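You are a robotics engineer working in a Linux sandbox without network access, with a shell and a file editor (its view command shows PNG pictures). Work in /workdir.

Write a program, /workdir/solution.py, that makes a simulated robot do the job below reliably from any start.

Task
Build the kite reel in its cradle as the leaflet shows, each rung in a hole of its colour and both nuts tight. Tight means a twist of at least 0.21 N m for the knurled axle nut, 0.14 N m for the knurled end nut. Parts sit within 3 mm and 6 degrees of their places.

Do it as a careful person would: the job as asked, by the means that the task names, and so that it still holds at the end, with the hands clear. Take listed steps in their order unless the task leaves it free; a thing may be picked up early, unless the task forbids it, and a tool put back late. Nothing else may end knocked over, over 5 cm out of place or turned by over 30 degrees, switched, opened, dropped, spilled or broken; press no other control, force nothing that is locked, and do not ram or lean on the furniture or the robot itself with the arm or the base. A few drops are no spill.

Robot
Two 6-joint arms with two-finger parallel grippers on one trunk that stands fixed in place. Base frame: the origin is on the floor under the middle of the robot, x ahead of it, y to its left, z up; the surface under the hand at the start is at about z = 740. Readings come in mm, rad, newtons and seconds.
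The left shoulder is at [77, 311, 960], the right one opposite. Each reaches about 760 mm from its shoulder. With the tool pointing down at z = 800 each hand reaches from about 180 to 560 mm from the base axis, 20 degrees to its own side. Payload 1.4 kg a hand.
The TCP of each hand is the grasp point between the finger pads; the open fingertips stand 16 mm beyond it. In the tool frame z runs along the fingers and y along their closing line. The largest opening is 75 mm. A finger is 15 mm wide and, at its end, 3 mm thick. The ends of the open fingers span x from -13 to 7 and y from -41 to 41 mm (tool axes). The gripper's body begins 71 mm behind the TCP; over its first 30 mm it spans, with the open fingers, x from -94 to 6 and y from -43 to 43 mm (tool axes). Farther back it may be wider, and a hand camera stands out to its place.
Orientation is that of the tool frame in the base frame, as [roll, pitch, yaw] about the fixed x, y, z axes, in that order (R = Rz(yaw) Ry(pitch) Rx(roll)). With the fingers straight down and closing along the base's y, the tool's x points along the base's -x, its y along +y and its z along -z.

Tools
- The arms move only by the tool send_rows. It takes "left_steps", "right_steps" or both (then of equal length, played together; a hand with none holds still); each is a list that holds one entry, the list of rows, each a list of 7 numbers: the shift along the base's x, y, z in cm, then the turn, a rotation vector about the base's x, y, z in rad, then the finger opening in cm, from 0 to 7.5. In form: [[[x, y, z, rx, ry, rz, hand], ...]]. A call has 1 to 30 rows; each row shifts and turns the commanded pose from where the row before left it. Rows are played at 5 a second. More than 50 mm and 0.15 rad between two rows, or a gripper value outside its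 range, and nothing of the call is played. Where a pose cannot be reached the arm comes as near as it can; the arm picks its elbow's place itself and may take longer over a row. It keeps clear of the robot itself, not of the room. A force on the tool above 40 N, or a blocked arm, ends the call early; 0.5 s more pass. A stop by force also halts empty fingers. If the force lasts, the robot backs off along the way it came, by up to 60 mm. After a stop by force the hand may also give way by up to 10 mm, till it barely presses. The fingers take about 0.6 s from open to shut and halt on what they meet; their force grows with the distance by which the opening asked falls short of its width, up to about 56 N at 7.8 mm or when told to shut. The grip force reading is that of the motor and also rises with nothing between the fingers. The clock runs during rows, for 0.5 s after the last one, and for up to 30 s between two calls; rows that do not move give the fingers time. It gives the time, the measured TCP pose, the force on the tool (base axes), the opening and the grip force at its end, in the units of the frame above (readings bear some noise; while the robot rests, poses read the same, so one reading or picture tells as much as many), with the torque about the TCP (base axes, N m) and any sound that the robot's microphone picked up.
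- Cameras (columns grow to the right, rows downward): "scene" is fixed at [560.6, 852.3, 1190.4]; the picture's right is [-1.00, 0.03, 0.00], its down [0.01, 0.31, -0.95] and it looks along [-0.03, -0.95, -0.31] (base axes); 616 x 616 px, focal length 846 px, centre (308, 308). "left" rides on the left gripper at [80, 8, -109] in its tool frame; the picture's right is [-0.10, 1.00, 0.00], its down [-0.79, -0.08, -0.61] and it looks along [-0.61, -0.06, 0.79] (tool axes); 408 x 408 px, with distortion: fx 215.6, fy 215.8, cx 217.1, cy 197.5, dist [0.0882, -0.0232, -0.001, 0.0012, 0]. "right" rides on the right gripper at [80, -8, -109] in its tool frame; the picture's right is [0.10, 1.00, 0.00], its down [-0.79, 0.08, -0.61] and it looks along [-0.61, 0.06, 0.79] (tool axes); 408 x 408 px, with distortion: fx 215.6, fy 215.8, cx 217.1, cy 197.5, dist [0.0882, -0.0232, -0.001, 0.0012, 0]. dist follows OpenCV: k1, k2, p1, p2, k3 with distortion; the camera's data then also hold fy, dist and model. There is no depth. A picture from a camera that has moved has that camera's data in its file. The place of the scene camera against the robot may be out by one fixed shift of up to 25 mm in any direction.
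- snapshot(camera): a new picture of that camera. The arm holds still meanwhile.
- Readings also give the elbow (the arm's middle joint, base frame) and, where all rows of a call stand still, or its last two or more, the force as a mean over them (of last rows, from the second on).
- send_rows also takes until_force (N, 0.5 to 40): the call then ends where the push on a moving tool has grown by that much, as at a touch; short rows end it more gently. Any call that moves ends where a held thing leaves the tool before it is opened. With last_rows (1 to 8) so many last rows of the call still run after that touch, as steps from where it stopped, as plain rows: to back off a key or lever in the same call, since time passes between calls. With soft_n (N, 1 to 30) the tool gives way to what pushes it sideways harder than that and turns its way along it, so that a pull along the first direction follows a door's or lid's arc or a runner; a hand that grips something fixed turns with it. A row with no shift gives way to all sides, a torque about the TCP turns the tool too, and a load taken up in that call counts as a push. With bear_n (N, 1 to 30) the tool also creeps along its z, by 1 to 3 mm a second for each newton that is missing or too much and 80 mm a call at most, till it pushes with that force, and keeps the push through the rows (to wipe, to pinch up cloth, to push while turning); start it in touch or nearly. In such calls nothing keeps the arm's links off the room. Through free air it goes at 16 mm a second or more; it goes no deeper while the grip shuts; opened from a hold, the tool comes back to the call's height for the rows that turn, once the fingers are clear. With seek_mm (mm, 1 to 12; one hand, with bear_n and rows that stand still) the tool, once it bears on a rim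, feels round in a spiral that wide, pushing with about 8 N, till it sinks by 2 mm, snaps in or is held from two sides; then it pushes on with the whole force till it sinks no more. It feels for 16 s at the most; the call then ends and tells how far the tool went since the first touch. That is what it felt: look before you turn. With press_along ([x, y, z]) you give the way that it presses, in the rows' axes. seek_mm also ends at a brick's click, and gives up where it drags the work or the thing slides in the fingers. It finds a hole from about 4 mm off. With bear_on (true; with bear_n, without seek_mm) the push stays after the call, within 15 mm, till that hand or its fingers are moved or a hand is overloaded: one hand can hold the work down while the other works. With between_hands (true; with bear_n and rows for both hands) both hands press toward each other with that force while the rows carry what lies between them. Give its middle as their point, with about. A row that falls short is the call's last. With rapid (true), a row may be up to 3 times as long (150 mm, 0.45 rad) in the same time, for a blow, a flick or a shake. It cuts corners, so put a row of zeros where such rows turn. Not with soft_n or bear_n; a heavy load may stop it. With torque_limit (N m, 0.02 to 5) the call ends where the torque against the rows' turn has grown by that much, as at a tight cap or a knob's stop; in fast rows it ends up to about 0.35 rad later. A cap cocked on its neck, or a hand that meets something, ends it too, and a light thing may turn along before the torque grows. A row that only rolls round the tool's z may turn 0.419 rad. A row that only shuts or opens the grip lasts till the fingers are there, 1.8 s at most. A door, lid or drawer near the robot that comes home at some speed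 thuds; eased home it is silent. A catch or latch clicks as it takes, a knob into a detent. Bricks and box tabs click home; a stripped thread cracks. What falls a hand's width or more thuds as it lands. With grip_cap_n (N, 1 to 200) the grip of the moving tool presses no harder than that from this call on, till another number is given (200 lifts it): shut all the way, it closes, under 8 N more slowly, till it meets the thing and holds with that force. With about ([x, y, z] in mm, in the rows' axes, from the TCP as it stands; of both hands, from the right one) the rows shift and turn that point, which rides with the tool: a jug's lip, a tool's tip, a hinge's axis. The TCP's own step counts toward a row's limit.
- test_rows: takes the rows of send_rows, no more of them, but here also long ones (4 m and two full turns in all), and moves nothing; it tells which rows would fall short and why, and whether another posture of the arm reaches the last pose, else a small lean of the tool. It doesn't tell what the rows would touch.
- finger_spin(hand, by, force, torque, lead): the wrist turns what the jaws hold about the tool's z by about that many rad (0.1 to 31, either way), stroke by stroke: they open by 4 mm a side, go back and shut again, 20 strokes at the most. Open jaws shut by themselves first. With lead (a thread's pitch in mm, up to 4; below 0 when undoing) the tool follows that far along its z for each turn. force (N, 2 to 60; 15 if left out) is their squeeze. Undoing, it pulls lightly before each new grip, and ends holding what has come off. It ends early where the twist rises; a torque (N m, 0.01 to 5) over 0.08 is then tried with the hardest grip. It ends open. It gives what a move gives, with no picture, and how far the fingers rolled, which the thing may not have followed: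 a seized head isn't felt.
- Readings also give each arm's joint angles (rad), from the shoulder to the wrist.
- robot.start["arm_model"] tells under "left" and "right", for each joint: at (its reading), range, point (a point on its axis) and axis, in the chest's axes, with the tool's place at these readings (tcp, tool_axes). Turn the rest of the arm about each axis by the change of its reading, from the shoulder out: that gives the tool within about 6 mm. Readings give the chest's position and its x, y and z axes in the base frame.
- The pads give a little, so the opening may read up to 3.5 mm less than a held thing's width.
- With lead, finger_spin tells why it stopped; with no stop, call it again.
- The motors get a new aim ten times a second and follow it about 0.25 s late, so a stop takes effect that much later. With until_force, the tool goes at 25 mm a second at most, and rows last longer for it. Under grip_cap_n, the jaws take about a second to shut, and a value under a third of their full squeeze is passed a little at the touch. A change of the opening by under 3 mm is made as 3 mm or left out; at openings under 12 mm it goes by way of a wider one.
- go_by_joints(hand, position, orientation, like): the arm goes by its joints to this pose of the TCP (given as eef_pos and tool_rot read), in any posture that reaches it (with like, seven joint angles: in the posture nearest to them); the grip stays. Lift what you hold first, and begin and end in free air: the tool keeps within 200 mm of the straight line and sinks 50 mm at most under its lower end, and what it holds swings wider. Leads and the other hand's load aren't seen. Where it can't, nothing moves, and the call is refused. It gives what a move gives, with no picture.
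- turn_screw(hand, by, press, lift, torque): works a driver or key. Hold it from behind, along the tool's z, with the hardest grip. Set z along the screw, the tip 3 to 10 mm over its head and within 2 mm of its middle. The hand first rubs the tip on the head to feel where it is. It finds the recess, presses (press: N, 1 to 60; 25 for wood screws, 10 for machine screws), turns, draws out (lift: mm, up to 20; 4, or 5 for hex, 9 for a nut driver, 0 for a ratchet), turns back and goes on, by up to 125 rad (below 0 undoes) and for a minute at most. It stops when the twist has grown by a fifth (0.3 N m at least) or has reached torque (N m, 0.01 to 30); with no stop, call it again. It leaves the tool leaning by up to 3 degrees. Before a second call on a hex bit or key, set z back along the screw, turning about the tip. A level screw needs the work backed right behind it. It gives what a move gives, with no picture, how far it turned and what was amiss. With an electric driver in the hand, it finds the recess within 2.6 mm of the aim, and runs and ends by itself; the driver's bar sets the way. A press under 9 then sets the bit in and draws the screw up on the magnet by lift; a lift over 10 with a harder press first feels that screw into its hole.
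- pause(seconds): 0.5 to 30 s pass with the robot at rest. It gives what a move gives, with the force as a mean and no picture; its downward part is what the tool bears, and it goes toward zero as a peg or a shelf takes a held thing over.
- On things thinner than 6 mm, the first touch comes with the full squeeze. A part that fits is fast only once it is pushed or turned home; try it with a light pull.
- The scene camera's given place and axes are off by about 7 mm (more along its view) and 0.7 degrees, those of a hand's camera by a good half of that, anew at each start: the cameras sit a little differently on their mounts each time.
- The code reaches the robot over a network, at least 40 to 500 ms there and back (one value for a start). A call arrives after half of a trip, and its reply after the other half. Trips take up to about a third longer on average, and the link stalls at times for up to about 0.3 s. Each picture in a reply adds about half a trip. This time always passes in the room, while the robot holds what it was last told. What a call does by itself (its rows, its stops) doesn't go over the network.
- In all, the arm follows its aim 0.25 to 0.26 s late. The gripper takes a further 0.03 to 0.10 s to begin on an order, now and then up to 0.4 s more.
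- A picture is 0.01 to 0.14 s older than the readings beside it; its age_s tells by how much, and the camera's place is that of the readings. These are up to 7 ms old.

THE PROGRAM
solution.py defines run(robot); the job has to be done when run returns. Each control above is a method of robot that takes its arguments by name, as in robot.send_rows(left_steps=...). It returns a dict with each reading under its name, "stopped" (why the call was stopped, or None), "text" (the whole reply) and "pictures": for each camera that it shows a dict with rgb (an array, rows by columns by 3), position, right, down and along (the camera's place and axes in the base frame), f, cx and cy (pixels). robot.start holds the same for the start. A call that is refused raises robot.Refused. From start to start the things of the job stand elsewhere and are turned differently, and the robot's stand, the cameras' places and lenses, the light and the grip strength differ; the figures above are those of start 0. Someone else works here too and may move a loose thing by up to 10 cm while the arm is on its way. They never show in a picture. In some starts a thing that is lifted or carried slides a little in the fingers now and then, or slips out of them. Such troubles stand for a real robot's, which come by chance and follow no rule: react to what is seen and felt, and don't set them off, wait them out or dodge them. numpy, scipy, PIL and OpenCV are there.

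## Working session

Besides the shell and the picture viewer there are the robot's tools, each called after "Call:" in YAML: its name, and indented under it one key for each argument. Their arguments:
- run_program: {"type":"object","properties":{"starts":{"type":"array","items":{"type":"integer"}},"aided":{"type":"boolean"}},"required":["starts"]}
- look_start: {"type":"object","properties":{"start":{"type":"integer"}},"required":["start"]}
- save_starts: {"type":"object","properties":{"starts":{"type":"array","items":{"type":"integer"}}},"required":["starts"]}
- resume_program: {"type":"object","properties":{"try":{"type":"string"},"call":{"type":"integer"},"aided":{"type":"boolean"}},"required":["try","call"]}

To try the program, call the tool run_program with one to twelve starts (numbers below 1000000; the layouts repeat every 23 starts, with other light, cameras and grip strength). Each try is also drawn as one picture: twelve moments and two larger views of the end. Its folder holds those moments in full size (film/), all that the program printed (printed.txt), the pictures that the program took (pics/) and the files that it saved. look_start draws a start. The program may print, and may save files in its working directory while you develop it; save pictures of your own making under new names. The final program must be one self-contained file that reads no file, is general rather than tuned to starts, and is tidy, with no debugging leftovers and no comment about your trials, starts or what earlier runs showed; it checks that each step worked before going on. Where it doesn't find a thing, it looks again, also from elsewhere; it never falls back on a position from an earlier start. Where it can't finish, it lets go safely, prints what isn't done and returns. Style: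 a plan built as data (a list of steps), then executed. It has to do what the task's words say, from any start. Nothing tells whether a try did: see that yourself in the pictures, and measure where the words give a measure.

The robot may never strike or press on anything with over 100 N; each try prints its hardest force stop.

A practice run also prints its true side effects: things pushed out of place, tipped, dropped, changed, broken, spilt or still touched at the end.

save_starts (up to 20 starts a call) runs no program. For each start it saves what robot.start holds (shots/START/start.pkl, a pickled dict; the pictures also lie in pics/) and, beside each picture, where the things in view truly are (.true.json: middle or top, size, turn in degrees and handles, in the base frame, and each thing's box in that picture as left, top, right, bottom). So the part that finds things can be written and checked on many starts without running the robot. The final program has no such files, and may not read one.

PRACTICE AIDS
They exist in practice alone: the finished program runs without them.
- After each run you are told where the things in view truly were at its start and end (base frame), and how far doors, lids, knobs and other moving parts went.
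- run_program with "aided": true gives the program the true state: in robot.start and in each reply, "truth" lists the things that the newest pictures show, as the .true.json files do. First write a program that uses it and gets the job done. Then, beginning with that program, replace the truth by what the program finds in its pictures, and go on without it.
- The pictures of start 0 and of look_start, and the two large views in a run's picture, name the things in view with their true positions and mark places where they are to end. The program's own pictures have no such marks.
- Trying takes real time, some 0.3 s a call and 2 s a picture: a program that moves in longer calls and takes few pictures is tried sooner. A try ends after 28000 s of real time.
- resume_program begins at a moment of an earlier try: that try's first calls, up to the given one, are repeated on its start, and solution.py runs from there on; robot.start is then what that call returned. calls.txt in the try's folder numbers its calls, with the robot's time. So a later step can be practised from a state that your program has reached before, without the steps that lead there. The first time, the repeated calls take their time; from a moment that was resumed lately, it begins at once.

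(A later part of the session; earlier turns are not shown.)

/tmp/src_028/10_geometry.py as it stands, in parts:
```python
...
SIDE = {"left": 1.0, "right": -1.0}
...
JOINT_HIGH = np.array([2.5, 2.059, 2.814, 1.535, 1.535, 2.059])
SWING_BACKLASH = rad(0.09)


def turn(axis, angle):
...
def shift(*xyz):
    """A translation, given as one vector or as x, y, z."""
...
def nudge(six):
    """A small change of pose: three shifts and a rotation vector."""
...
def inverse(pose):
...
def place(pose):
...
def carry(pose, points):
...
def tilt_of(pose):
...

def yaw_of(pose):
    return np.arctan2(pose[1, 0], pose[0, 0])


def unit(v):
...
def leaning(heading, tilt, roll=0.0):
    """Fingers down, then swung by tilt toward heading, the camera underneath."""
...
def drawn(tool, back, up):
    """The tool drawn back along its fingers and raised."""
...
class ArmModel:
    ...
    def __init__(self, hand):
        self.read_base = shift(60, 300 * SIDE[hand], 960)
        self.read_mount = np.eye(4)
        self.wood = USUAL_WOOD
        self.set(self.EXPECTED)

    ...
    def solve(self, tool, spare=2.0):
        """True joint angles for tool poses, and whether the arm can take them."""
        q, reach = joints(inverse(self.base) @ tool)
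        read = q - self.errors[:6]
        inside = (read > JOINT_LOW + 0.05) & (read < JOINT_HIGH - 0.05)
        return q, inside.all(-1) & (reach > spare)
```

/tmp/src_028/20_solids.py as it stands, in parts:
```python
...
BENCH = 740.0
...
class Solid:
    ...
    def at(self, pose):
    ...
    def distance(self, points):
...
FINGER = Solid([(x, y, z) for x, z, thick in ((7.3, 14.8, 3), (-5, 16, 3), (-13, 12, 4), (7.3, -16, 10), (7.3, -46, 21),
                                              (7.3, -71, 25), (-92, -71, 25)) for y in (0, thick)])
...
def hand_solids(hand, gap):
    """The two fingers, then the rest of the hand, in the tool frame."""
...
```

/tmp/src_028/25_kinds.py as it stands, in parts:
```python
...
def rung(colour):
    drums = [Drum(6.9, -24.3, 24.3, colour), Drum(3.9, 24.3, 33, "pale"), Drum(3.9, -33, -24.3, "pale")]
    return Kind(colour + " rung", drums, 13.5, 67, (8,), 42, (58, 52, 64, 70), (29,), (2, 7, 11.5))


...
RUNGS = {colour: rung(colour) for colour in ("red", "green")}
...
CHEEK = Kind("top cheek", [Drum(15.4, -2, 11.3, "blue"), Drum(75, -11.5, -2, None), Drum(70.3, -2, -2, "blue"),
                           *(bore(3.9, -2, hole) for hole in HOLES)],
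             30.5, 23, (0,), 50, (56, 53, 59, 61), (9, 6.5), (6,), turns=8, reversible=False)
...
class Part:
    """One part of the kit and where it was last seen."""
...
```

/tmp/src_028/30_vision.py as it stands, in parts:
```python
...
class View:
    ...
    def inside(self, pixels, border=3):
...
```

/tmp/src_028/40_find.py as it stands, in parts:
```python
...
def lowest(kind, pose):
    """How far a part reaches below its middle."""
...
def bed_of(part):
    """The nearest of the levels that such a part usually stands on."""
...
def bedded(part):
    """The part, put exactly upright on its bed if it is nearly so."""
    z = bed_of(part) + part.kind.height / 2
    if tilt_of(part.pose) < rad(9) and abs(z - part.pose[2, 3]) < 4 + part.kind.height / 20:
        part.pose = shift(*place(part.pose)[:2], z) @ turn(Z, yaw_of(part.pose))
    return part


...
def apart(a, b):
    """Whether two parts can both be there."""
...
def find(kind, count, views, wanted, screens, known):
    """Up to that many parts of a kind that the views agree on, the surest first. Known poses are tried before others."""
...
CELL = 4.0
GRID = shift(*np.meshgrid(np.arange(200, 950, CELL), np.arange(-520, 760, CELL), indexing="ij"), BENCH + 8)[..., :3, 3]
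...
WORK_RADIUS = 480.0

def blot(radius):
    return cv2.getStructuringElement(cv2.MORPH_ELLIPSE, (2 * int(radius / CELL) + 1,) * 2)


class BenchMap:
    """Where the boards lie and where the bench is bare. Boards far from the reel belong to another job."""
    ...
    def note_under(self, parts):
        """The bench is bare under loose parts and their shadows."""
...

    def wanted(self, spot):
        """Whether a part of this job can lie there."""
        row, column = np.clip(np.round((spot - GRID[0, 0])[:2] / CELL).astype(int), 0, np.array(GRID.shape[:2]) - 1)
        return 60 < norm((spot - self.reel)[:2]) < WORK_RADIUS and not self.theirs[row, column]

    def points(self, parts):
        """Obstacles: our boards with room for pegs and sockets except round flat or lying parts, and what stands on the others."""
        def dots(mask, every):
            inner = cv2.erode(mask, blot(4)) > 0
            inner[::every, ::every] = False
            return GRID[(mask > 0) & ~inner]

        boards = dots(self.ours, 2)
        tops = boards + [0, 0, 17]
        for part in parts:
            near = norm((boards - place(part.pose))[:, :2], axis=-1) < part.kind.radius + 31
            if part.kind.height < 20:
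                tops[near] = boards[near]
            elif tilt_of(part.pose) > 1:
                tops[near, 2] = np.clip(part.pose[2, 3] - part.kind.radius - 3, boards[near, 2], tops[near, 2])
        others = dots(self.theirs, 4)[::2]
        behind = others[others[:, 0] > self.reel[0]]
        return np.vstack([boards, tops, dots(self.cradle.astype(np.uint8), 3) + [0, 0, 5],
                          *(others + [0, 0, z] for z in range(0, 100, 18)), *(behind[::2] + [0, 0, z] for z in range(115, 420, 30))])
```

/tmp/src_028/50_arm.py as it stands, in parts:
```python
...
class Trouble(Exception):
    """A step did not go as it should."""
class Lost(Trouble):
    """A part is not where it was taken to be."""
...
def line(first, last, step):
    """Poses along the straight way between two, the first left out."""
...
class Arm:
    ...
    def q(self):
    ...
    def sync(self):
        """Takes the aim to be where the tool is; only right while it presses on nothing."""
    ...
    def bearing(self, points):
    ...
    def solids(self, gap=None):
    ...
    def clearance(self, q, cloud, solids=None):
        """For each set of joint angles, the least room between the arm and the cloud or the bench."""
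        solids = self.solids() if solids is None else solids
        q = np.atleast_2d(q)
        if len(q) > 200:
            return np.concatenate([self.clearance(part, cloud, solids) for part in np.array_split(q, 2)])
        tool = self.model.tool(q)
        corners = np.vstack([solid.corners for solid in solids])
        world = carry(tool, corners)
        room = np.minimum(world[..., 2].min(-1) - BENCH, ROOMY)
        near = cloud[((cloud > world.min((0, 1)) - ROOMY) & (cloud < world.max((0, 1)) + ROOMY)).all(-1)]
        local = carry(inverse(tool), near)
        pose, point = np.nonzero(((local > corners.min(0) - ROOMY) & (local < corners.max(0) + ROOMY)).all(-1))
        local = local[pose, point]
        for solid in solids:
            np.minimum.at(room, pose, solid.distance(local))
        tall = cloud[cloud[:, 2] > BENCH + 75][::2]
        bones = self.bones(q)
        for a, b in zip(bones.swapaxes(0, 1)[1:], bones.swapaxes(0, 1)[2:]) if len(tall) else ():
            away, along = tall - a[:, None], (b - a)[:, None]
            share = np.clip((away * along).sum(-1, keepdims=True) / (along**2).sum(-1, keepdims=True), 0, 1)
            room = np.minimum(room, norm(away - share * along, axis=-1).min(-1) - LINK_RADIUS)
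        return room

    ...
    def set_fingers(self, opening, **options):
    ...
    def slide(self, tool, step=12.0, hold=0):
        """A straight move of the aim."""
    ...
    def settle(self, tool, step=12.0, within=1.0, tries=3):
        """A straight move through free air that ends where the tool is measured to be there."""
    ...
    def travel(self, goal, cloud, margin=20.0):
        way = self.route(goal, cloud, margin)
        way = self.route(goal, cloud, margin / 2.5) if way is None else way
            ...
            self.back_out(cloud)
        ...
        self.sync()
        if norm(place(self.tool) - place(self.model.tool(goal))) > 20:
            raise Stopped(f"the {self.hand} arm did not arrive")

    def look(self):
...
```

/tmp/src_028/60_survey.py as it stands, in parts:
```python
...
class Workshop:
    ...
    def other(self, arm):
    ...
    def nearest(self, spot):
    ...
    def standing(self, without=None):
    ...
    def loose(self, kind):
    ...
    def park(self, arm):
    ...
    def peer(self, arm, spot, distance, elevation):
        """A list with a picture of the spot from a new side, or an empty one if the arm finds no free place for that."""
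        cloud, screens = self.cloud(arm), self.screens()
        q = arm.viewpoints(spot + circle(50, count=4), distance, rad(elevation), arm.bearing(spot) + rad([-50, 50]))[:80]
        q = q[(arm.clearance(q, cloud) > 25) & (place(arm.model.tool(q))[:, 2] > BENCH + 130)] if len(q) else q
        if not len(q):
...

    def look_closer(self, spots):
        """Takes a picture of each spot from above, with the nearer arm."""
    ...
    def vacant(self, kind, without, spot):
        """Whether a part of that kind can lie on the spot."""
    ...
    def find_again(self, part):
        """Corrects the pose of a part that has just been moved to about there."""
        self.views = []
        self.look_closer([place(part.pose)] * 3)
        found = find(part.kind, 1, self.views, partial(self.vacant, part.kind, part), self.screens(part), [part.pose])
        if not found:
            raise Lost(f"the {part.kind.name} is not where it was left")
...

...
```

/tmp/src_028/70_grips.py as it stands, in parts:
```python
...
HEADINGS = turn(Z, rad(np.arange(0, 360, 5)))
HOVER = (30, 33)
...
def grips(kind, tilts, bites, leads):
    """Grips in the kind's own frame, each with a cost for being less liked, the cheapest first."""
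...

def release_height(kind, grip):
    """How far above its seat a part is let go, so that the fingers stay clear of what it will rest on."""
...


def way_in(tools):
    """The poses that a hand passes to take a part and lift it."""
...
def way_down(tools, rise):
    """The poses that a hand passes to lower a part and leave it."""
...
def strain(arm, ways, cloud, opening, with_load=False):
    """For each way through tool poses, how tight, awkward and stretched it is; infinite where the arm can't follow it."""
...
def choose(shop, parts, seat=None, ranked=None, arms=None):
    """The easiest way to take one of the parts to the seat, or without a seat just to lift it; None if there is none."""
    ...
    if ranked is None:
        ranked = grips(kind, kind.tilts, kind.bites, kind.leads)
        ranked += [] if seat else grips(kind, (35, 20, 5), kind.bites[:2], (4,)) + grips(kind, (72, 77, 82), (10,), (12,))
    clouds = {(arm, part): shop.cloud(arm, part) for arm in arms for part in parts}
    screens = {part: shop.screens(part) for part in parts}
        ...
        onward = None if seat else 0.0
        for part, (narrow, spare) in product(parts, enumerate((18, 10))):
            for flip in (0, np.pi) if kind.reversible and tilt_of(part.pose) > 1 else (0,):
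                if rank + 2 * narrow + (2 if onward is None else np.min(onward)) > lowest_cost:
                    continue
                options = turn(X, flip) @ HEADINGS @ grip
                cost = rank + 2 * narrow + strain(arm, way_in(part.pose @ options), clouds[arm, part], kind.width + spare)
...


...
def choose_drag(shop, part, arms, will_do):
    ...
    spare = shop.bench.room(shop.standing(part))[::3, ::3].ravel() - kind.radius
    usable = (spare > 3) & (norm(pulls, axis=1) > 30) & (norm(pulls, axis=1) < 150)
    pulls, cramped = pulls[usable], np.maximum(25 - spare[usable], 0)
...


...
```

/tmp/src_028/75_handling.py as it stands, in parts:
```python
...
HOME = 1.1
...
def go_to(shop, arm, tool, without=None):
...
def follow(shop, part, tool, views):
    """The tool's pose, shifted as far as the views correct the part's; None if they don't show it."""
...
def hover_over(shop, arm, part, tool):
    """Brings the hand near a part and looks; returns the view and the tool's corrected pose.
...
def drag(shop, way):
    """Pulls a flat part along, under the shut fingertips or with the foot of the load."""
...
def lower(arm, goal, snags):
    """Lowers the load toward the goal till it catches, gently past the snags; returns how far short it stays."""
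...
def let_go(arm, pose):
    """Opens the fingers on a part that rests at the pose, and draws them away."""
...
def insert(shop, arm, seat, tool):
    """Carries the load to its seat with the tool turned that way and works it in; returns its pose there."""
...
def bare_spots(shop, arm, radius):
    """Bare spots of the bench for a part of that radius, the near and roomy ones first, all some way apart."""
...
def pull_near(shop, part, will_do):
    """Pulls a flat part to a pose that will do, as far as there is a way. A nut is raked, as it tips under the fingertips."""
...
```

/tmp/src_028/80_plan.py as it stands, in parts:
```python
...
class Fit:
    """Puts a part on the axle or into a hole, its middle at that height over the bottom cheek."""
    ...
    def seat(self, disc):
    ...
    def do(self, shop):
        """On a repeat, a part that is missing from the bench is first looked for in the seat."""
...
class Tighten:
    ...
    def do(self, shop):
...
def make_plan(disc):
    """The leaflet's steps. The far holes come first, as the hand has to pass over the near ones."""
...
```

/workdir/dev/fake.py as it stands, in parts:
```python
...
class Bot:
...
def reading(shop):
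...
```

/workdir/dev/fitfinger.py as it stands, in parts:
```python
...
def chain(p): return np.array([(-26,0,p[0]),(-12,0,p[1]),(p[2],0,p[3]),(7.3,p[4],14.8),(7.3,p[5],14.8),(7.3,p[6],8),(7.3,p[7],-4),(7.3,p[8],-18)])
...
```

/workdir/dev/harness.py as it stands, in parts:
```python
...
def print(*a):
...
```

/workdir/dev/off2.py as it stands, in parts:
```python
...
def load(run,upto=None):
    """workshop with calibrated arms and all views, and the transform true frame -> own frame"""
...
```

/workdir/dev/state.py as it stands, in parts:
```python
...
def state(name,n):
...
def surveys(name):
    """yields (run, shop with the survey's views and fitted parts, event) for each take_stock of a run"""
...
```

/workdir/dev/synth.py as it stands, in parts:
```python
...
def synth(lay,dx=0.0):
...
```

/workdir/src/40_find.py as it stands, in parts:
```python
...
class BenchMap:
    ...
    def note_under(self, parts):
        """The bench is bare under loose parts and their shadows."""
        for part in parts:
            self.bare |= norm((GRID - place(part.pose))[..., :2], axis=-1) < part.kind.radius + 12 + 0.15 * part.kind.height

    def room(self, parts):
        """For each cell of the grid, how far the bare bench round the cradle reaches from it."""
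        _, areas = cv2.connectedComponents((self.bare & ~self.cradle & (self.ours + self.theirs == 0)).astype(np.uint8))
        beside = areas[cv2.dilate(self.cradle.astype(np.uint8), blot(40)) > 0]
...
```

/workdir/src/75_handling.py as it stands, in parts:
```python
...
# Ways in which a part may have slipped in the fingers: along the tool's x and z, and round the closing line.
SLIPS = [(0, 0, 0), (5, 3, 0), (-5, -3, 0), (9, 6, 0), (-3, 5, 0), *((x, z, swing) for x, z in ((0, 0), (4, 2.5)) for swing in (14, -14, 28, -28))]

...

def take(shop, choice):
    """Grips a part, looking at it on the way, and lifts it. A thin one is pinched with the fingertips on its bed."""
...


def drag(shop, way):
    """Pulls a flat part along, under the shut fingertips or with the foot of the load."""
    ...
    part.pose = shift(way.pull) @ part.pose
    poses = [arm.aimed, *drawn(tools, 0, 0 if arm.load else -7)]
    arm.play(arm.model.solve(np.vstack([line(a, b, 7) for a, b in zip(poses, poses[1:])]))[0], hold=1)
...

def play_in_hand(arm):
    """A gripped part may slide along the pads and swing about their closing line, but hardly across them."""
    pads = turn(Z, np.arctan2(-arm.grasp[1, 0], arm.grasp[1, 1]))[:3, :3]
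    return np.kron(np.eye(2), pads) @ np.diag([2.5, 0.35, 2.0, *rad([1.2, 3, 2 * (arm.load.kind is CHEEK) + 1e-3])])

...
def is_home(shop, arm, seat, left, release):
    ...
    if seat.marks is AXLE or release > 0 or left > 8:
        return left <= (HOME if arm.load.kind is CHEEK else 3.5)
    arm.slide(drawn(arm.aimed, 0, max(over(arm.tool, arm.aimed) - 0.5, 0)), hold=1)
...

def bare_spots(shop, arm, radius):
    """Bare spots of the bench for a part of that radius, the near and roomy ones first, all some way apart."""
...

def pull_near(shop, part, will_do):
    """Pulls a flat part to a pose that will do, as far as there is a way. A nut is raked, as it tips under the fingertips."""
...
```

View /tmp/m.png

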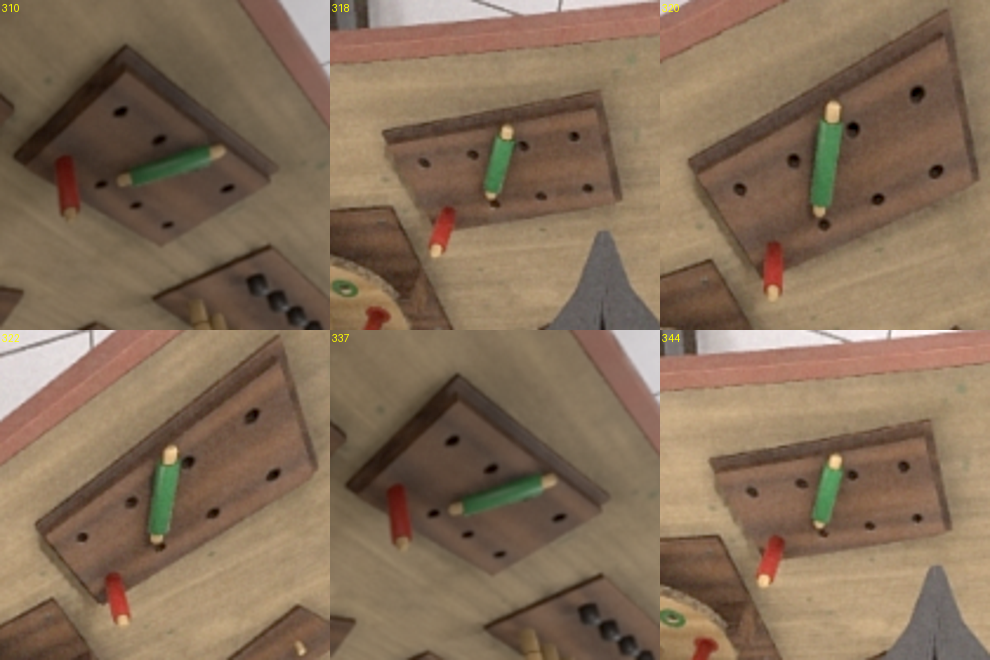

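```bash
cd /workdir; cat > /tmp/e1.py <<'EOF'
import sys; sys.path.insert(0,'tools'); from ed import *
# swing limit
sub('src/10_geometry.py','SWING_BACKLASH = rad(0.09)','SWING_BACKLASH = rad(0.09)\nMOST_INWARD_SWING = 1.16')
sub('src/10_geometry.py','''        self.read_base = shift(60, 300 * SIDE[hand], 960)
''','''        self.side, self.read_base = SIDE[hand], shift(60, 300 * SIDE[hand], 960)
''')
sub('src/10_geometry.py','return q, inside.all(-1) & (reach > spare)','return q, inside.all(-1) & (reach > spare) & (-self.side * read[..., 0] < MOST_INWARD_SWING)')
sub('src/10_geometry.py','''def yaw_of(pose):''','''def on_its_side(pose):
    return abs(pose[2, 2]) < 0.5


def yaw_of(pose):''')
# arm
sub('src/50_arm.py','''        if len(q) > 200:
            return np.concatenate([self.clearance(part, cloud, solids) for part in np.array_split(q, 2)])
''','''        if not 0 < len(q) <= 200:
            return np.concatenate([[]] + [self.clearance(q[k:k + 200], cloud, solids) for k in range(0, len(q), 200)])
''')
sub('src/50_arm.py','place(self.model.tool(goal))) > 20','place(self.model.tool(goal))) > 30')
sub('src/60_survey.py','''        cloud, screens = self.cloud(arm), self.screens()
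''','''        self.park(self.other(arm))
        cloud, screens = self.cloud(arm), self.screens()
''')
sub('src/60_survey.py',' > BENCH + 130)] if len(q) else q',' > BENCH + 130)]')
# level of thin parts
sub('src/40_find.py','''    def wanted(self, spot):
        """Whether a part of this job can lie there."""
        row, column = np.clip(np.round((spot - GRID[0, 0])[:2] / CELL).astype(int), 0, np.array(GRID.shape[:2]) - 1)
        return 60 < norm((spot - self.reel)[:2]) < WORK_RADIUS and not self.theirs[row, column]
''','''    def wanted(self, spot):
        """Whether a part of this job can lie there."""
        return 60 < norm((spot - self.reel)[:2]) < WORK_RADIUS and not self.theirs[cell_of(spot)]

    def bears(self, spot):
        """Whether a thin part at that height has the bench or a board under it."""
        return spot[2] < BENCH + 7 or self.ours[cell_of(spot)] or self.cradle[cell_of(spot)]
''')
sub('src/40_find.py','''def blot(radius):''','''def cell_of(spot):
    return tuple(np.clip(np.round((spot - GRID[0, 0])[:2] / CELL).astype(int), 0, np.array(GRID.shape[:2]) - 1))


def blot(radius):''')
sub('src/60_survey.py','''        self.views = []
        self.look_closer([place(part.pose)] * 3)
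        found = find(part.kind, 1, self.views, partial(self.vacant, part.kind, part), self.screens(part), [part.pose])
''','''        def wanted(spot):
            return self.vacant(part.kind, part, spot) and (not part.kind.thin or self.bench.bears(spot))

        self.views = []
        self.look_closer([place(part.pose)] * 3)
        found = find(part.kind, 1, self.views, wanted, self.screens(part), [part.pose])
''')
# lying parts
sub('src/25_kinds.py','(29,), (2, 7, 11.5))','(29,), (2, 7, 11.5, 13))')
sub('src/40_find.py','''    """The part, put exactly upright on its bed if it is nearly so."""
    z = bed_of(part) + part.kind.height / 2
    if tilt_of(part.pose) < rad(9) and abs(z - part.pose[2, 3]) < 4 + part.kind.height / 20:
        part.pose = shift(*place(part.pose)[:2], z) @ turn(Z, yaw_of(part.pose))
    return part
''','''    """The part, put exactly upright on its bed if it is nearly so, or exactly on its side with its x downward."""
    x, y, z = place(part.pose)
    upright, flat = bed_of(part) + part.kind.height / 2, BENCH + part.kind.radius
    if tilt_of(part.pose) < rad(9) and abs(z - upright) < 4 + part.kind.height / 20:
        part.pose = shift(x, y, upright) @ turn(Z, yaw_of(part.pose))
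    elif on_its_side(part.pose):
        slope = tilt_of(part.pose) if abs(part.pose[2, 2]) > 0.1 else np.pi / 2
        part.pose = shift(x, y, z if z > flat + 4 else flat) @ turn(Z, np.arctan2(part.pose[1, 2], part.pose[0, 2])) @ turn(Y, slope)
    return part
''')
sub('src/40_find.py','elif tilt_of(part.pose) > 1:','elif on_its_side(part.pose):')
sub('src/70_grips.py','''def release_height(kind, grip):''','''def lifting_grips(kind, pose):
    """Ranked grips that need only lift a part. One that lies on its side is also taken across its middle."""
    ranked = grips(kind, kind.tilts, kind.bites, kind.leads)
    if not on_its_side(pose):
        return ranked + grips(kind, (35, 20, 5), kind.bites[:2], (4,)) + grips(kind, (72, 77, 82), (10,), (12,))
    tools = leaning(0, rad([90, 110, 70, 130, 50, 143]))
    too_deep = carry(tools, FINGER.corners)[..., 0].max(-1) - kind.radius + 2.5
    return ranked + list(enumerate(tools @ shift(2, 0, -(too_deep + 2 * tools[:, 0, 0]) / tools[:, 0, 2])))


def release_height(kind, grip):''')
sub('src/70_grips.py','''        ranked = grips(kind, kind.tilts, kind.bites, kind.leads)
        ranked += [] if seat else grips(kind, (35, 20, 5), kind.bites[:2], (4,)) + grips(kind, (72, 77, 82), (10,), (12,))
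    clouds''','''        ranked = grips(kind, kind.tilts, kind.bites, kind.leads) if seat else lifting_grips(kind, parts[0].pose)
    clouds''')
sub('src/70_grips.py','kind.reversible and tilt_of(part.pose) > 1 else','kind.reversible and on_its_side(part.pose) else')
sub('src/70_grips.py','(norm(pulls, axis=1) > 30)','(norm(pulls, axis=1) > 48)')
cut('src/75_handling.py','def take(shop, choice):','def drag(shop, way):','''def squared(grasp):
    """The grasp that a part comes to when flat pads close on it."""
    swing = nudge(np.r_[0, 0, 0, np.cross(grasp[:3, 2], unit(grasp[:3, 2] * [1, 0, 1]))])
    return shift(place(grasp)) @ swing @ shift(-place(grasp)) @ grasp


def take(shop, choice):
    """Grips a part, looking at it on the way, and lifts it. A thin or lying one is pinched with the fingertips on its bed."""
    arm, part, kind = choice.arm, choice.part, choice.part.kind
    arm.set_fingers(choice.opening)
    first, tool = hover_over(shop, arm, part, part.pose @ choice.grip)
    for _ in range(2):
        arm.sync()
        arm.slide(drawn(tool, 0, 8))
        arm.settle(tool, step=6, within=1.2)
        tool = follow(shop, part, tool, [arm.look(), first])
        if tool is None or norm(place(arm.tool) - place(tool)) < 2.0:
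            break
    if kind.thin and not release_height(kind, choice.grip) or kind in RUNGS.values() and on_its_side(part.pose):
        arm.slide(drawn(arm.aimed, 0, -3.5), hold=1)
    arm.set_fingers(0, grip_cap_n=kind.squeeze)
    if not -4.0 < arm.gap - kind.width < 3.0:
        arm.set_fingers(choice.opening)
        arm.slide(drawn(arm.aimed, *HOVER))
        raise Lost(f"the fingers did not close on the {kind.name}")
    part.pose = part.pose @ turn(X, np.pi * (kind.reversible and choice.grip[2, 2] > 0))
    grasp = inverse(arm.tool) @ part.pose
    arm.load, arm.grasp = part, grasp if kind.thin else squared(grasp)
    arm.grasp[1, 3] = 0.0
    arm.slide(drawn(arm.aimed, 0, 32), step=7)


''')
sub('src/75_handling.py','*drawn(tools, 0, 0 if arm.load else -7)]','*drawn(tools, 0, 0 if arm.load else -9)]')
sub('src/75_handling.py','(9, 6, 0), (-3, 5, 0), *(','(9, 6, 0), (-10, -7, 0), (-3, 5, 0),\n         *(')
sub('src/75_handling.py','''def play_in_hand(arm):
    """A gripped part may slide along the pads and swing about their closing line, but hardly across them."""
    pads = turn(Z, np.arctan2(-arm.grasp[1, 0], arm.grasp[1, 1]))[:3, :3]
    return np.kron(np.eye(2), pads) @''','''def pad_axes(arm):
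    """In the load's frame, the turn about its axis that brings its y onto the fingers' closing line."""
    return turn(Z, np.arctan2(-arm.grasp[1, 0], arm.grasp[1, 1]))


def play_in_hand(arm):
    """A gripped part may slide along the pads and swing about their closing line, but hardly across them."""
    return np.kron(np.eye(2), pad_axes(arm)[:3, :3]) @''')
sub('src/75_handling.py','''        return left <= (HOME if arm.load.kind is CHEEK else 3.5)''','''        return left <= (HOME if arm.load.kind is CHEEK else np.clip(seat.snags[-1] - release - 9, 3.5, 8))''')
cut('src/75_handling.py','def bare_spots(shop, arm, radius):','def pull_near(','''def bare_spots(shop, arm, radius, reach):
    """Bare spots of the bench for a part of that radius, the near and roomy ones within reach first, all some way apart."""
    spots, room = GRID[::3, ::3].reshape(-1, 3) * [1, 1, 0] + [0, 0, BENCH], shop.bench.room(shop.standing())[::3, ::3].ravel()
    out = norm((spots - place(arm.model.base))[:, :2], axis=1)
    remote = norm(spots - place(arm.tool), axis=1) + 3 * np.maximum(radius + 35 - room, 0) + 3 * np.maximum(out - reach, 0)
    remote[(room < radius + 8) | (norm((spots - place(shop.disc))[:, :2], axis=1) > 400)] = np.inf
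    while np.isfinite(remote.min()):
        spot = spots[remote.argmin()]
        yield spot
        remote[norm(spots - spot, axis=1) < 30] = np.inf


def set_down(shop, arm, suits=None):
    """Puts the load back, or else on a bare spot that suits.

    A rung, or a part that lay on its side, is laid across the arm's line, as only so can a hand take it and stand it up."""
    part, kind, cloud = arm.load, arm.load.kind, shop.cloud(arm)
    lay = kind in RUNGS.values() or on_its_side(part.pose)
    stance = turn(Y, np.pi / 2 * lay) @ inverse(pad_axes(arm))
    grip, middle = stance @ inverse(arm.grasp), lowest(kind, stance)
    drop = max(0, 2.5 - middle - carry(grip, np.vstack([s.corners for s in arm.solids()[:2]]))[:, 2].min())
    bare = bare_spots(shop, arm, max(kind.radius, lay * kind.height / 2), 430 if lay else 620)
    spots = ((spot + [0, 0, middle], drop) for spot in islice(bare, 25))
    if suits is None and not lay and tilt_of(part.pose) < 0.1:
        spots = chain([(place(part.pose), 1.0)], spots)
    for spot, drop in spots:
        tools = shift(spot + [0, 0, drop]) @ HEADINGS @ grip
        cost = strain(arm, way_down(tools, 10), cloud, kind.width + 12)
        cost += 40 * lay * (turn(Z, -arm.bearing(spot)) @ HEADINGS)[:, 0, 0] ** 2
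        tool, pose = tools[cost.argmin()], shift(spot) @ HEADINGS[cost.argmin()] @ stance
        if np.isfinite(cost.min()) and (suits is None or suits(pose)):
            go_to(shop, arm, drawn(tool, 0, 20))
            arm.settle(drawn(tool, 0, 10))
            lower(arm, tool, [4])
            return bedded(let_go(arm, pose))
    raise Trouble(f"there is no room to set the {kind.name} down")


''')
EOF
python /tmp/e1.py; cat tools/build.sh; sh tools/build.sh harness; cat > /tmp/a2.py <<'EOF'
import sys; exec(open('/workdir/dev/state.py').read())
for r,shop,e in surveys('028_start106'):
    if e['n']<300: continue
    shop.bench=BenchMap(shop.views,shop.disc); shop.bench.note_under(p for p in shop.parts if not p.fitted)
    part=bedded(shop.loose(RUNGS['green'])[0]); kind=part.kind; seat=Fit(kind,24.3,7).seat(shop.disc)
    t=time.time(); c=choose(shop,[part]); d=choose(shop,[part],seat)
    print(e['n'],place(part.pose).round(1),part.pose[:3,2].round(2),'lift',c and (c.arm.hand,round(c.cost,1),c.grip[:3,2].round(2),c.arm.model.solve(part.pose@c.grip)[0].round(2)),'seat',d and (d.arm.hand,d.cost),time.time()-t)
EOF
python /tmp/a2.py
```

```text
#!/bin/sh
cd /workdir; cat src/[0-9]*.py > solution.py
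for f in "$@"; do cat dev/$f.py >> solution.py; done
[ $# -gt 0 ] && echo "_BUILD_CFG = $(cat dev/cfg.json)" >> solution.py
python -m pyflakes solution.py 2>/dev/null | grep -v 'imported but\|redefinition' ; python -c "compile(open('solution.py').read(),'s','exec')"; wc -l solution.py
2313 solution.py
329 [482.6 201.7 761.8] [ 0.9 -0.5  0. ] lift ('left', np.float64(2.1), array([0.9, 0. , 0.3]), array([-0.2,  0.7,  1.6,  0.4,  0.1,  0.2])) seat None 1.0980541706085205
355 [481.6 200.8 763.6] [ 0.9 -0.5  0. ] lift ('left', np.float64(1.7), array([ 1. , -0.1,  0. ]), array([-0.2,  1. ,  0.9,  1. ,  0.1,  0.3])) seat None 1.0919265747070312
381 [481.3 201.3 764. ] [ 0.9 -0.5  0. ] lift ('left', np.float64(1.7), array([ 1. , -0.1,  0. ]), array([-0.2,  1. ,  0.9,  1. ,  0.1,  0.2])) seat None 1.0335109233856201
407 [480.6 200.8 765. ] [ 0.9 -0.5  0. ] lift ('left', np.float64(1.7), array([1., 0., 0.]), array([-0.3,  0.9,  1. ,  1. ,  0. ,  0.2])) seat None 1.0464270114898682
```

```bash
cd /workdir; cat > /tmp/a3.py <<'EOF'
import sys; __file__='x'; exec(open('/workdir/dev/fake.py').read())
rng=np.random.default_rng(int(sys.argv[1])); KIND=sys.argv[2]
import collections; C=collections.Counter()
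for it in range(int(sys.argv[3])):
    lay=int(rng.integers(23)); shop=synth(lay); plan=[s for s in make_plan(shop.disc) if isinstance(s,Fit)]
    k={'rung':8,'hub':0,'sleeve':13}[KIND]
    for st in plan[:k]:
        p=shop.loose(st.kind)[0]; p.pose=st.seat(shop.disc).pose; p.fitted=True
    st=plan[k]; part=shop.loose(st.kind)[0]; seat=st.seat(shop.disc); home=place(part.pose).copy()
    for _ in range(500):
        spot=home+(place(shop.disc)-home)*rng.uniform(0,0.6)+np.r_[rng.normal(0,35,2),0]; a=rng.uniform(0,2*np.pi)
        ends=[cell_of(spot+s*st.kind.height/2*np.array([np.cos(a),np.sin(a),0])) for s in(-1,0,1)]
        on=[shop.bench.ours[c] for c in ends]; bare=[shop.bench.bare[c] for c in ends]
        rack=np.mean([place(q.pose) for q in synth(lay).parts if 'rung' in q.kind.name],0) if _==0 else rack
        if all(on) or all(bare):
            z=BENCH+st.kind.radius+(0 if all(bare) else 17 if norm((spot-rack)[:2])<110 else 8)
            part.pose=shift(spot[0],spot[1],z)@turn(Z,a)@turn(Y,np.pi/2)
            if all(norm(place(o.pose)-place(part.pose))>o.kind.radius+30 for o in shop.standing(part)): break
    arm=shop.nearest(place(part.pose)); d=norm((place(part.pose)-place(arm.model.base))[:2]); rel=np.degrees((a-arm.bearing(place(part.pose))+np.pi/2)%np.pi-np.pi/2)
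    bot=Bot(reading(shop)); bot.pics=0
    for x in shop.arms: x.robot=bot
    t=time.time()
    if choose(shop,[part],seat): res='direct'
    elif not choose(shop,[part]): res='nolift'
    else:
        try: st.do(shop); res='relaid'
        except Trouble as e: res='fail '+str(e)
    C[res]+=1; print('L%d d %.0f rel %.0f z %.0f %s cpu %.0f'%(lay,d,rel,z,res,time.time()-t),flush=True)
print(C)
EOF
(timeout 280 python /tmp/a3.py 1 rung 24 > /tmp/o1 2>&1 & timeout 280 python /tmp/a3.py 2 rung 24 > /tmp/o2 2>&1; wait); cat /tmp/o1 /tmp/o2 | grep -v relay
```

```text
L10 d 505 rel -46 z 764 fail there is no room to set the red rung down cpu 7
L11 d 524 rel 63 z 747 fail there is no room to set the red rung down cpu 4
L8 d 454 rel 5 z 747 nolift cpu 1
L9 d 563 rel 34 z 747 nolift cpu 2
L20 d 495 rel -29 z 764 fail there is no room to set the red rung down cpu 3
L10 d 473 rel -45 z 764 fail there is no room to set the red rung down cpu 4
L10 d 544 rel 83 z 747 nolift cpu 2
L3 d 493 rel 63 z 764 fail there is no room to set the red rung down cpu 5
L2 d 501 rel 71 z 747 direct cpu 1
L8 d 439 rel 6 z 747 nolift cpu 1
L20 d 508 rel 10 z 764 fail there is no room to set the red rung down cpu 2
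L17 d 559 rel -86 z 747 fail there is no room to set the red rung down cpu 6
L17 d 471 rel 61 z 764 direct cpu 1
L4 d 398 rel 72 z 764 direct cpu 1
L5 d 476 rel -8 z 764 fail there is no room to set the red rung down cpu 10
L8 d 463 rel 21 z 747 nolift cpu 1
L13 d 627 rel 6 z 747 nolift cpu 2
L19 d 462 rel 35 z 747 fail there is no room to set the red rung down cpu 1
L14 d 503 rel -74 z 764 direct cpu 1
L18 d 556 rel 71 z 747 nolift cpu 2
L16 d 475 rel -3 z 764 fail there is no room to set the red rung down cpu 2
L18 d 551 rel -5 z 747 nolift cpu 1
L12 d 550 rel -11 z 747 fail there is no room to set the red rung down cpu 3
L3 d 496 rel -35 z 764 fail there is no room to set the red rung down cpu 5
Counter({'fail there is no room to set the red rung down': 12, 'nolift': 8, 'direct': 4})
L19 d 478 rel -61 z 747 fail there is no room to set the red rung down cpu 8
L6 d 577 rel -50 z 747 fail there is no room to set the red rung down cpu 4
L15 d 491 rel 21 z 764 fail there is no room to set the red rung down cpu 2
L15 d 489 rel -36 z 747 fail there is no room to set the red rung down cpu 3
L8 d 436 rel 89 z 747 direct cpu 1
L2 d 586 rel 11 z 747 nolift cpu 1
L5 d 528 rel 35 z 747 nolift cpu 1
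L7 d 413 rel -7 z 764 direct cpu 0
L17 d 569 rel 16 z 747 nolift cpu 1
L6 d 493 rel 89 z 764 direct cpu 1
L22 d 524 rel -20 z 747 fail there is no room to set the red rung down cpu 2
L20 d 528 rel 86 z 764 direct cpu 1
L14 d 497 rel -12 z 764 fail there is no room to set the red rung down cpu 3
L1 d 485 rel 12 z 764 fail there is no room to set the red rung down cpu 2
L4 d 410 rel -88 z 747 direct cpu 0
L20 d 505 rel 5 z 764 fail there is no room to set the red rung down cpu 2
L3 d 491 rel 33 z 747 nolift cpu 1
L5 d 484 rel -3 z 764 fail there is no room to set the red rung down cpu 6
L0 d 507 rel 9 z 764 fail there is no room to set the green rung down cpu 4
L10 d 506 rel 69 z 747 direct cpu 1
L13 d 498 rel -57 z 764 direct cpu 2
L2 d 481 rel 20 z 764 fail there is no room to set the red rung down cpu 3
L10 d 509 rel 46 z 747 nolift cpu 1
L19 d 492 rel -71 z 747 fail there is no room to set the red rung down cpu 5
Counter({'fail there is no room to set the red rung down': 11, 'direct': 7, 'nolift': 5, 'fail there is no room to set the green rung down': 1})
```

```bash
cd /workdir; cat > /tmp/a4.py <<'EOF'
import sys; __file__='x'; exec(open('/workdir/dev/fake.py').read())
lay=int(sys.argv[1]); shop=synth(lay); plan=[s for s in make_plan(shop.disc) if isinstance(s,Fit)]
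for st in plan[:8]:
    p=shop.loose(st.kind)[0]; p.pose=st.seat(shop.disc).pose; p.fitted=True
st=plan[8]; part=shop.loose(st.kind)[0]; seat=st.seat(shop.disc); kind=part.kind
arm=shop.nearest(place(part.pose)); print(arm.hand,place(part.pose),place(shop.disc))
shop.parts.remove(part)
for spot in islice(bare_spots(shop,arm,33,430),12):
    out=[]
    for rel in range(0,180,15):
        pose=shift(spot+[0,0,6.9])@turn(Z,arm.bearing(spot)+rad(rel))@turn(Y,np.pi/2)
        p=Part(kind,pose); later=copy(shop); later.parts=shop.parts+[p]
        out.append(('S' if choose(later,[p],seat) else '.')+('l' if choose(later,[p]) else '.'))
    print(spot[:2],round(norm((spot-place(arm.model.base))[:2])),' '.join(out),flush=True)
EOF
python /tmp/a4.py 10 > /tmp/o1 & python /tmp/a4.py 20; wait; cat /tmp/o1
```

```text
left [573. 145. 782.] [620.    0.  792.7]
[416. 332.] 357 .l Sl Sl Sl Sl Sl Sl Sl Sl Sl Sl Sl
[416. 296.] 356 .l Sl Sl Sl Sl Sl Sl Sl Sl Sl Sl Sl
[452. 332.] 393 .l .l .l Sl Sl Sl Sl Sl Sl Sl .l .l
[416. 260.] 358 .l Sl Sl Sl Sl Sl Sl Sl Sl .l .l Sl
[416. 224.] 364 .l .l Sl Sl Sl Sl Sl Sl Sl .l .l .l
[452. 296.] 392 .l .l .l Sl Sl Sl Sl Sl Sl .l .l .l
[452. 260.] 394 .l .l .l .l Sl Sl Sl Sl Sl .l .l .l
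[488. 344.] 430 .l .l .l .l Sl Sl Sl Sl Sl .l .l .l
[404. 188.] 362 .l Sl .l Sl Sl Sl Sl Sl Sl Sl .l .l
[404. 128.] 385 Sl Sl .l .l Sl Sl Sl Sl Sl Sl Sl .l
[452. 224.] 399 .l .l .l .l Sl Sl Sl Sl Sl .l .l .l
[416.  92.] 412 Sl Sl .l .l Sl Sl Sl Sl Sl Sl Sl Sl
left [544. 146. 782.] [620.    0.  792.7]
[404. 332.] 345 Sl Sl Sl Sl Sl Sl Sl Sl Sl Sl .l Sl
[440. 344.] 383 .l .l Sl Sl Sl Sl Sl Sl Sl .l .l .l
[392. 296.] 332 .l Sl Sl Sl Sl Sl Sl Sl Sl Sl .l .l
[476. 344.] 418 .l .l .l .l Sl Sl Sl Sl Sl .l .l .l
[392. 260.] 334 .l .l .l Sl Sl Sl Sl Sl Sl Sl .l .l
[392. 224.] 341 .l .l .l Sl Sl Sl Sl Sl Sl Sl Sl .l
[404. 164.] 370 .l Sl .l .l Sl Sl Sl Sl Sl Sl Sl .l
[404. 128.] 385 Sl Sl .l .l Sl Sl Sl Sl Sl Sl Sl .l
[416.  68.] 425 Sl Sl .l .l Sl Sl Sl Sl Sl Sl Sl Sl
[392.  92.] 392 Sl Sl .l Sl Sl Sl Sl Sl Sl Sl Sl Sl
[428. 104.] 417 Sl Sl .l .l Sl Sl Sl Sl Sl Sl Sl .l
[512. 344.] 454 .l .l .l .l .l Sl Sl Sl Sl .l .l .l
```

```bash
cd /workdir; python - <<'EOF'
import sys; sys.path.insert(0,'tools'); from ed import *
sub('src/75_handling.py','np.pi * (kind.reversible and choice.grip[2, 2] > 0)','np.pi * (choice.grip[2, 0] > 0)')
EOF
sed -i "s/    C\[res\]+=1;/    if res=='nolift':\n        import pickle; pickle.dump((lay,part.pose),open('\/tmp\/nl_%s_%d.pkl'%(sys.argv[1],it),'wb'))\n    C[res]+=1;/" /tmp/a3.py
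(timeout 280 python /tmp/a3.py 1 rung 24 > /tmp/o1 2>&1 & timeout 280 python /tmp/a3.py 2 rung 24 > /tmp/o2 2>&1; wait); cat /tmp/o1 /tmp/o2 | grep -v 'relay\|direct c'; cat > /tmp/a5.py <<'EOF'
import sys; __file__='x'; exec(open('/workdir/dev/fake.py').read())
import pickle
for f in sorted(glob.glob('/tmp/nl_*.pkl')):
    lay,pose=pickle.load(open(f,'rb')); shop=synth(lay); plan=[s for s in make_plan(shop.disc) if isinstance(s,Fit)]
    for st in plan[:8]:
        p=shop.loose(st.kind)[0]; p.pose=st.seat(shop.disc).pose; p.fitted=True
    st=plan[8]; part=shop.loose(st.kind)[0]; part.pose=pose; kind=part.kind
    best=(-99,)
    for arm in shop.arms:
        cloud=shop.cloud(arm,part); so=hand_solids(arm.hand,23.5)
        for rank,grip in lifting_grips(kind,pose)[-6:]:
            tools=pose@np.stack([turn(X,f)@turn(Z,rad(h))@grip for f in (0,np.pi) for h in(0,)]); q,ok=arm.model.solve(way_in(tools)); ok=ok.all(-1)
            for t,qq in zip(tools[ok],q[ok]):
                c=arm.clearance(qq,cloud,so); d=[s.at(t).distance(cloud) for s in so]; j=np.argmin([x.min() for x in d])
                best=max(best,(round(c.min(),1),arm.hand,rank,int(c.argmin()),int(j),tuple((cloud[d[j].argmin()]-place(pose)).round().tolist())))
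    print(lay,place(pose).round(),best)
EOF
python /tmp/a5.py
```

```text
L10 d 505 rel -46 z 764 relaid cpu 9
L11 d 524 rel 63 z 747 relaid cpu 9
L8 d 454 rel 5 z 747 nolift cpu 2
L9 d 563 rel 34 z 747 nolift cpu 2
L20 d 495 rel -29 z 764 relaid cpu 8
L10 d 473 rel -45 z 764 relaid cpu 7
L10 d 544 rel 83 z 747 nolift cpu 3
L3 d 493 rel 63 z 764 relaid cpu 8
L8 d 439 rel 6 z 747 nolift cpu 1
L20 d 508 rel 10 z 764 relaid cpu 4
L17 d 559 rel -86 z 747 relaid cpu 6
L5 d 476 rel -8 z 764 relaid cpu 15
L8 d 463 rel 21 z 747 nolift cpu 1
L13 d 627 rel 6 z 747 nolift cpu 3
L19 d 462 rel 35 z 747 relaid cpu 4
L18 d 556 rel 71 z 747 nolift cpu 3
L16 d 475 rel -3 z 764 relaid cpu 5
L18 d 551 rel -5 z 747 nolift cpu 2
L12 d 550 rel -11 z 747 relaid cpu 9
L3 d 496 rel -35 z 764 relaid cpu 9
Counter({'relaid': 12, 'nolift': 8, 'direct': 4})
L19 d 478 rel -61 z 747 relaid cpu 12
L6 d 577 rel -50 z 747 relaid cpu 11
L15 d 491 rel 21 z 764 relaid cpu 3
L15 d 489 rel -36 z 747 relaid cpu 7
L2 d 586 rel 11 z 747 nolift cpu 2
L5 d 528 rel 35 z 747 nolift cpu 1
L17 d 569 rel 16 z 747 nolift cpu 1
L22 d 524 rel -20 z 747 relaid cpu 7
L14 d 497 rel -12 z 764 relaid cpu 6
L1 d 485 rel 12 z 764 relaid cpu 5
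L20 d 505 rel 5 z 764 relaid cpu 8
L3 d 491 rel 33 z 747 nolift cpu 1
L5 d 484 rel -3 z 764 relaid cpu 12
L0 d 507 rel 9 z 764 relaid cpu 7
L2 d 481 rel 20 z 764 relaid cpu 6
L10 d 509 rel 46 z 747 nolift cpu 1
L19 d 492 rel -71 z 747 relaid cpu 11
Counter({'relaid': 12, 'direct': 7, 'nolift': 5})
8 [511. 193. 747.] (np.float64(0.2), 'left', 3, 0, 0, (-3.0, 11.0, 1.0))
13 [655. 100. 747.] (np.float64(-2.2), 'left', 5, 0, 1, (-23.0, -12.0, 6.0))
18 [562.  61. 747.] (np.float64(-0.8), 'right', 5, 0, 0, (-18.0, 3.0, 1.0))
8 [497. 176. 747.] (np.float64(0.8), 'left', 3, 0, 0, (-9.0, 20.0, 1.0))
18 [530. -12. 747.] (np.float64(-0.7), 'right', 5, 0, 1, (2.0, -16.0, 6.0))
9 [574.  70. 747.] (np.float64(-0.6), 'right', 3, 0, 0, (-14.0, 10.0, 1.0))
10 [577. 130. 747.] (np.float64(-5.9), 'right', 5, 0, 1, (-1.0, -69.0, 46.0))
8 [482. 181. 747.] (np.float64(-1.4), 'left', 1, 0, 0, (-2.0, 15.0, 1.0))
3 [507.  96. 747.] (np.float64(-2.2), 'right', 5, 0, 1, (-7.0, -16.0, 6.0))
10 [529. 102. 747.] (np.float64(-2.1), 'right', 3, 0, 0, (-13.0, 10.0, 1.0))
2 [566.   4. 747.] (np.float64(1.1), 'right', 5, 0, 0, (-30.0, 40.0, 18.0))
5 [532.  62. 747.] (np.float64(0.6), 'right', 3, 0, 0, (-12.0, 10.0, 1.0))
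17 [552.  15. 747.] (np.float64(-0.4), 'left', 1, 0, 0, (-4.0, 13.0, 1.0))
```

```bash
cd /workdir; python - <<'EOF'
import sys; sys.path.insert(0,'tools'); from ed import *
sub('src/70_grips.py','''    return ranked + list(enumerate(tools @ shift(2, 0, -(too_deep + 2 * tools[:, 0, 0]) / tools[:, 0, 2])))
''','''    tools = tools @ shift(2, 0, -(too_deep + 2 * tools[:, 0, 0]) / tools[:, 0, 2])
    return ranked + [(k + 3 * abs(end), shift(0, 0, 0.26 * kind.height * end) @ tool) for end in (0, 1, -1) for k, tool in enumerate(tools)]
''')
sub('src/70_grips.py','is also taken across its middle.','is also taken across its middle or an end.')
sub('src/70_grips.py','''        for part, (narrow, spare) in product(parts, enumerate((18, 10))):
            for flip in (0, np.pi) if kind.reversible and on_its_side(part.pose) else (0,):
                if rank + 2 * narrow + (2 if onward is None else np.min(onward)) > lowest_cost:
                    continue
''','''        for part in parts:
            lying = on_its_side(part.pose)
            for (narrow, spare), flip in product(enumerate((18, 10, 6)[:2 + lying]), (0, np.pi)[:1 + (lying and kind.reversible)]):
                if rank + 2 * narrow + (2 if onward is None else np.min(onward)) > lowest_cost:
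                    continue
''')
EOF
sed -i 's/product(enumerate((18, 10, 6)\[:2 + lying\]), (0, np.pi)\[:1 + (lying and kind.reversible)\])/product(enumerate((18, 10, 6) if lying else (18, 10)), flips)/; s/^            lying = on_its_side(part.pose)$/            lying = on_its_side(part.pose)\n            flips = (0, np.pi) if lying and kind.reversible else (0,)/' src/70_grips.py; sed -n '/^def choose(/,/^def handy/p' src/70_grips.py
(timeout 280 python /tmp/a3.py 1 rung 24 > /tmp/o1 2>&1 & (timeout 140 python /tmp/a3.py 2 hub 10; timeout 140 python /tmp/a3.py 3 sleeve 10) > /tmp/o2 2>&1; wait); cat /tmp/o1 /tmp/o2 | grep -v 'relay\|direct c\|relaid c'
```

```text
def choose(shop, parts, seat=None, ranked=None, arms=None):
    """The easiest way to take one of the parts to the seat, or without a seat just to lift it; None if there is none."""
    kind, arms, best, lowest_cost = parts[0].kind, arms or shop.arms, None, np.inf
    if ranked is None:
        ranked = grips(kind, kind.tilts, kind.bites, kind.leads) if seat else lifting_grips(kind, parts[0].pose)
    clouds = {(arm, part): shop.cloud(arm, part) for arm in arms for part in parts}
    screens = {part: shop.screens(part) for part in parts}
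    for (rank, grip), arm in product(ranked, arms):
        onward = None if seat else 0.0
        for part in parts:
            lying = on_its_side(part.pose)
            flips = (0, np.pi) if lying and kind.reversible else (0,)
            for (narrow, spare), flip in product(enumerate((18, 10, 6) if lying else (18, 10)), flips):
                if rank + 2 * narrow + (2 if onward is None else np.min(onward)) > lowest_cost:
                    continue
                options = turn(X, flip) @ HEADINGS @ grip
                cost = rank + 2 * narrow + strain(arm, way_in(part.pose @ options), clouds[arm, part], kind.width + spare)
                if cost.min() >= lowest_cost:
                    continue
                if onward is None:
                    onward = seating_costs(arm, kind, grip, seat, clouds[arm, part])[1]
                    onward = np.tile(onward.reshape(kind.turns, -1).min(0), kind.turns)
                cost += onward + blindness(arm, part.pose @ options, part, screens[part])
                if cost.min() < lowest_cost:
                    lowest_cost = cost.min()
                    best = Choice(lowest_cost, arm, part, options[cost.argmin()], kind.width + spare)
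    return best


def handy(shop, kind, seat, pose):
L10 d 544 rel 83 z 747 nolift cpu 5
L8 d 439 rel 6 z 747 nolift cpu 4
Counter({'relaid': 17, 'direct': 5, 'nolift': 2})
L6 d 664 rel -88 z 751 nolift cpu 15
L21 d 720 rel 74 z 751 nolift cpu 4
L18 d 723 rel 49 z 751 nolift cpu 3
L6 d 690 rel -44 z 751 nolift cpu 2
L10 d 649 rel 21 z 751 nolift cpu 4
L22 d 671 rel 58 z 751 nolift cpu 3
Counter({'nolift': 6, 'relaid': 3, 'direct': 1})
L13 d 692 rel -75 z 754 nolift cpu 9
L8 d 650 rel -65 z 754 nolift cpu 30
Counter({'direct': 5, 'relaid': 3, 'nolift': 2})
```

```bash
cd /workdir; echo '{}' > dev/cfg.json; sh tools/build.sh harness; (SLIP=35 timeout 400 python dev/fake.py None 4 > /tmp/o1 2>&1 & SLIP=35 timeout 400 python dev/fake.py '[-1,0,11,13,15]' 20 11 2 > /tmp/o2 2>&1; wait); cat /tmp/o1 /tmp/o2
```

```text
2316 solution.py
   drag axle nut right [-80.  -9.   0.] [12. -5. 48.] ('red rung', array([17.,  7.]), array([ 0.3,  1.4,  0.4, -0.2,  0. ,  0.1]))
   relay red rung right [407. 195. 782.] [ 488. -340.  747.]
4 -1:20 0:30 1:21 2:20 3:21 4:20 5:21 6:20 7:20 8:22 9:27 10:25 11:24 12:55 13:23 14:22 15:19 16:18 17:55 total 1248 s 483 calls 117 pics cpu 64
   drag finger guard left [-103.  -14.  -14.] [15.  2.  5.] None
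   relay finger guard left [692. 152. 742.] [668. 284. 742.]
20 -1:18 0:29 11:24 13:24 15:19 total 261 s 114 calls 27 pics cpu 24
   drag axle nut right [-81. -26.   0.] [12.  4. 53.] ('rubber sleeve', array([20.,  1.]), array([ 0.3,  1.4,  0.5, -0.3, -0.1, -0.1]))
   relay rubber sleeve right [471.  93. 775.] [471.  93. 775.]
11 -1:18 0:30 11:24 13:23 15:19 total 266 s 114 calls 27 pics cpu 19
   drag finger guard left [-97.  -5. -14.] [15.  0.  5.] None
   relay finger guard left [656.  56. 742.] [416. 176. 742.]
   relay rubber sleeve right [750. -96. 775.] [ 620. -232.  775.]
2 -1:32 0:30 11:24 13:23 15:18 total 295 s 127 calls 29 pics cpu 38
```

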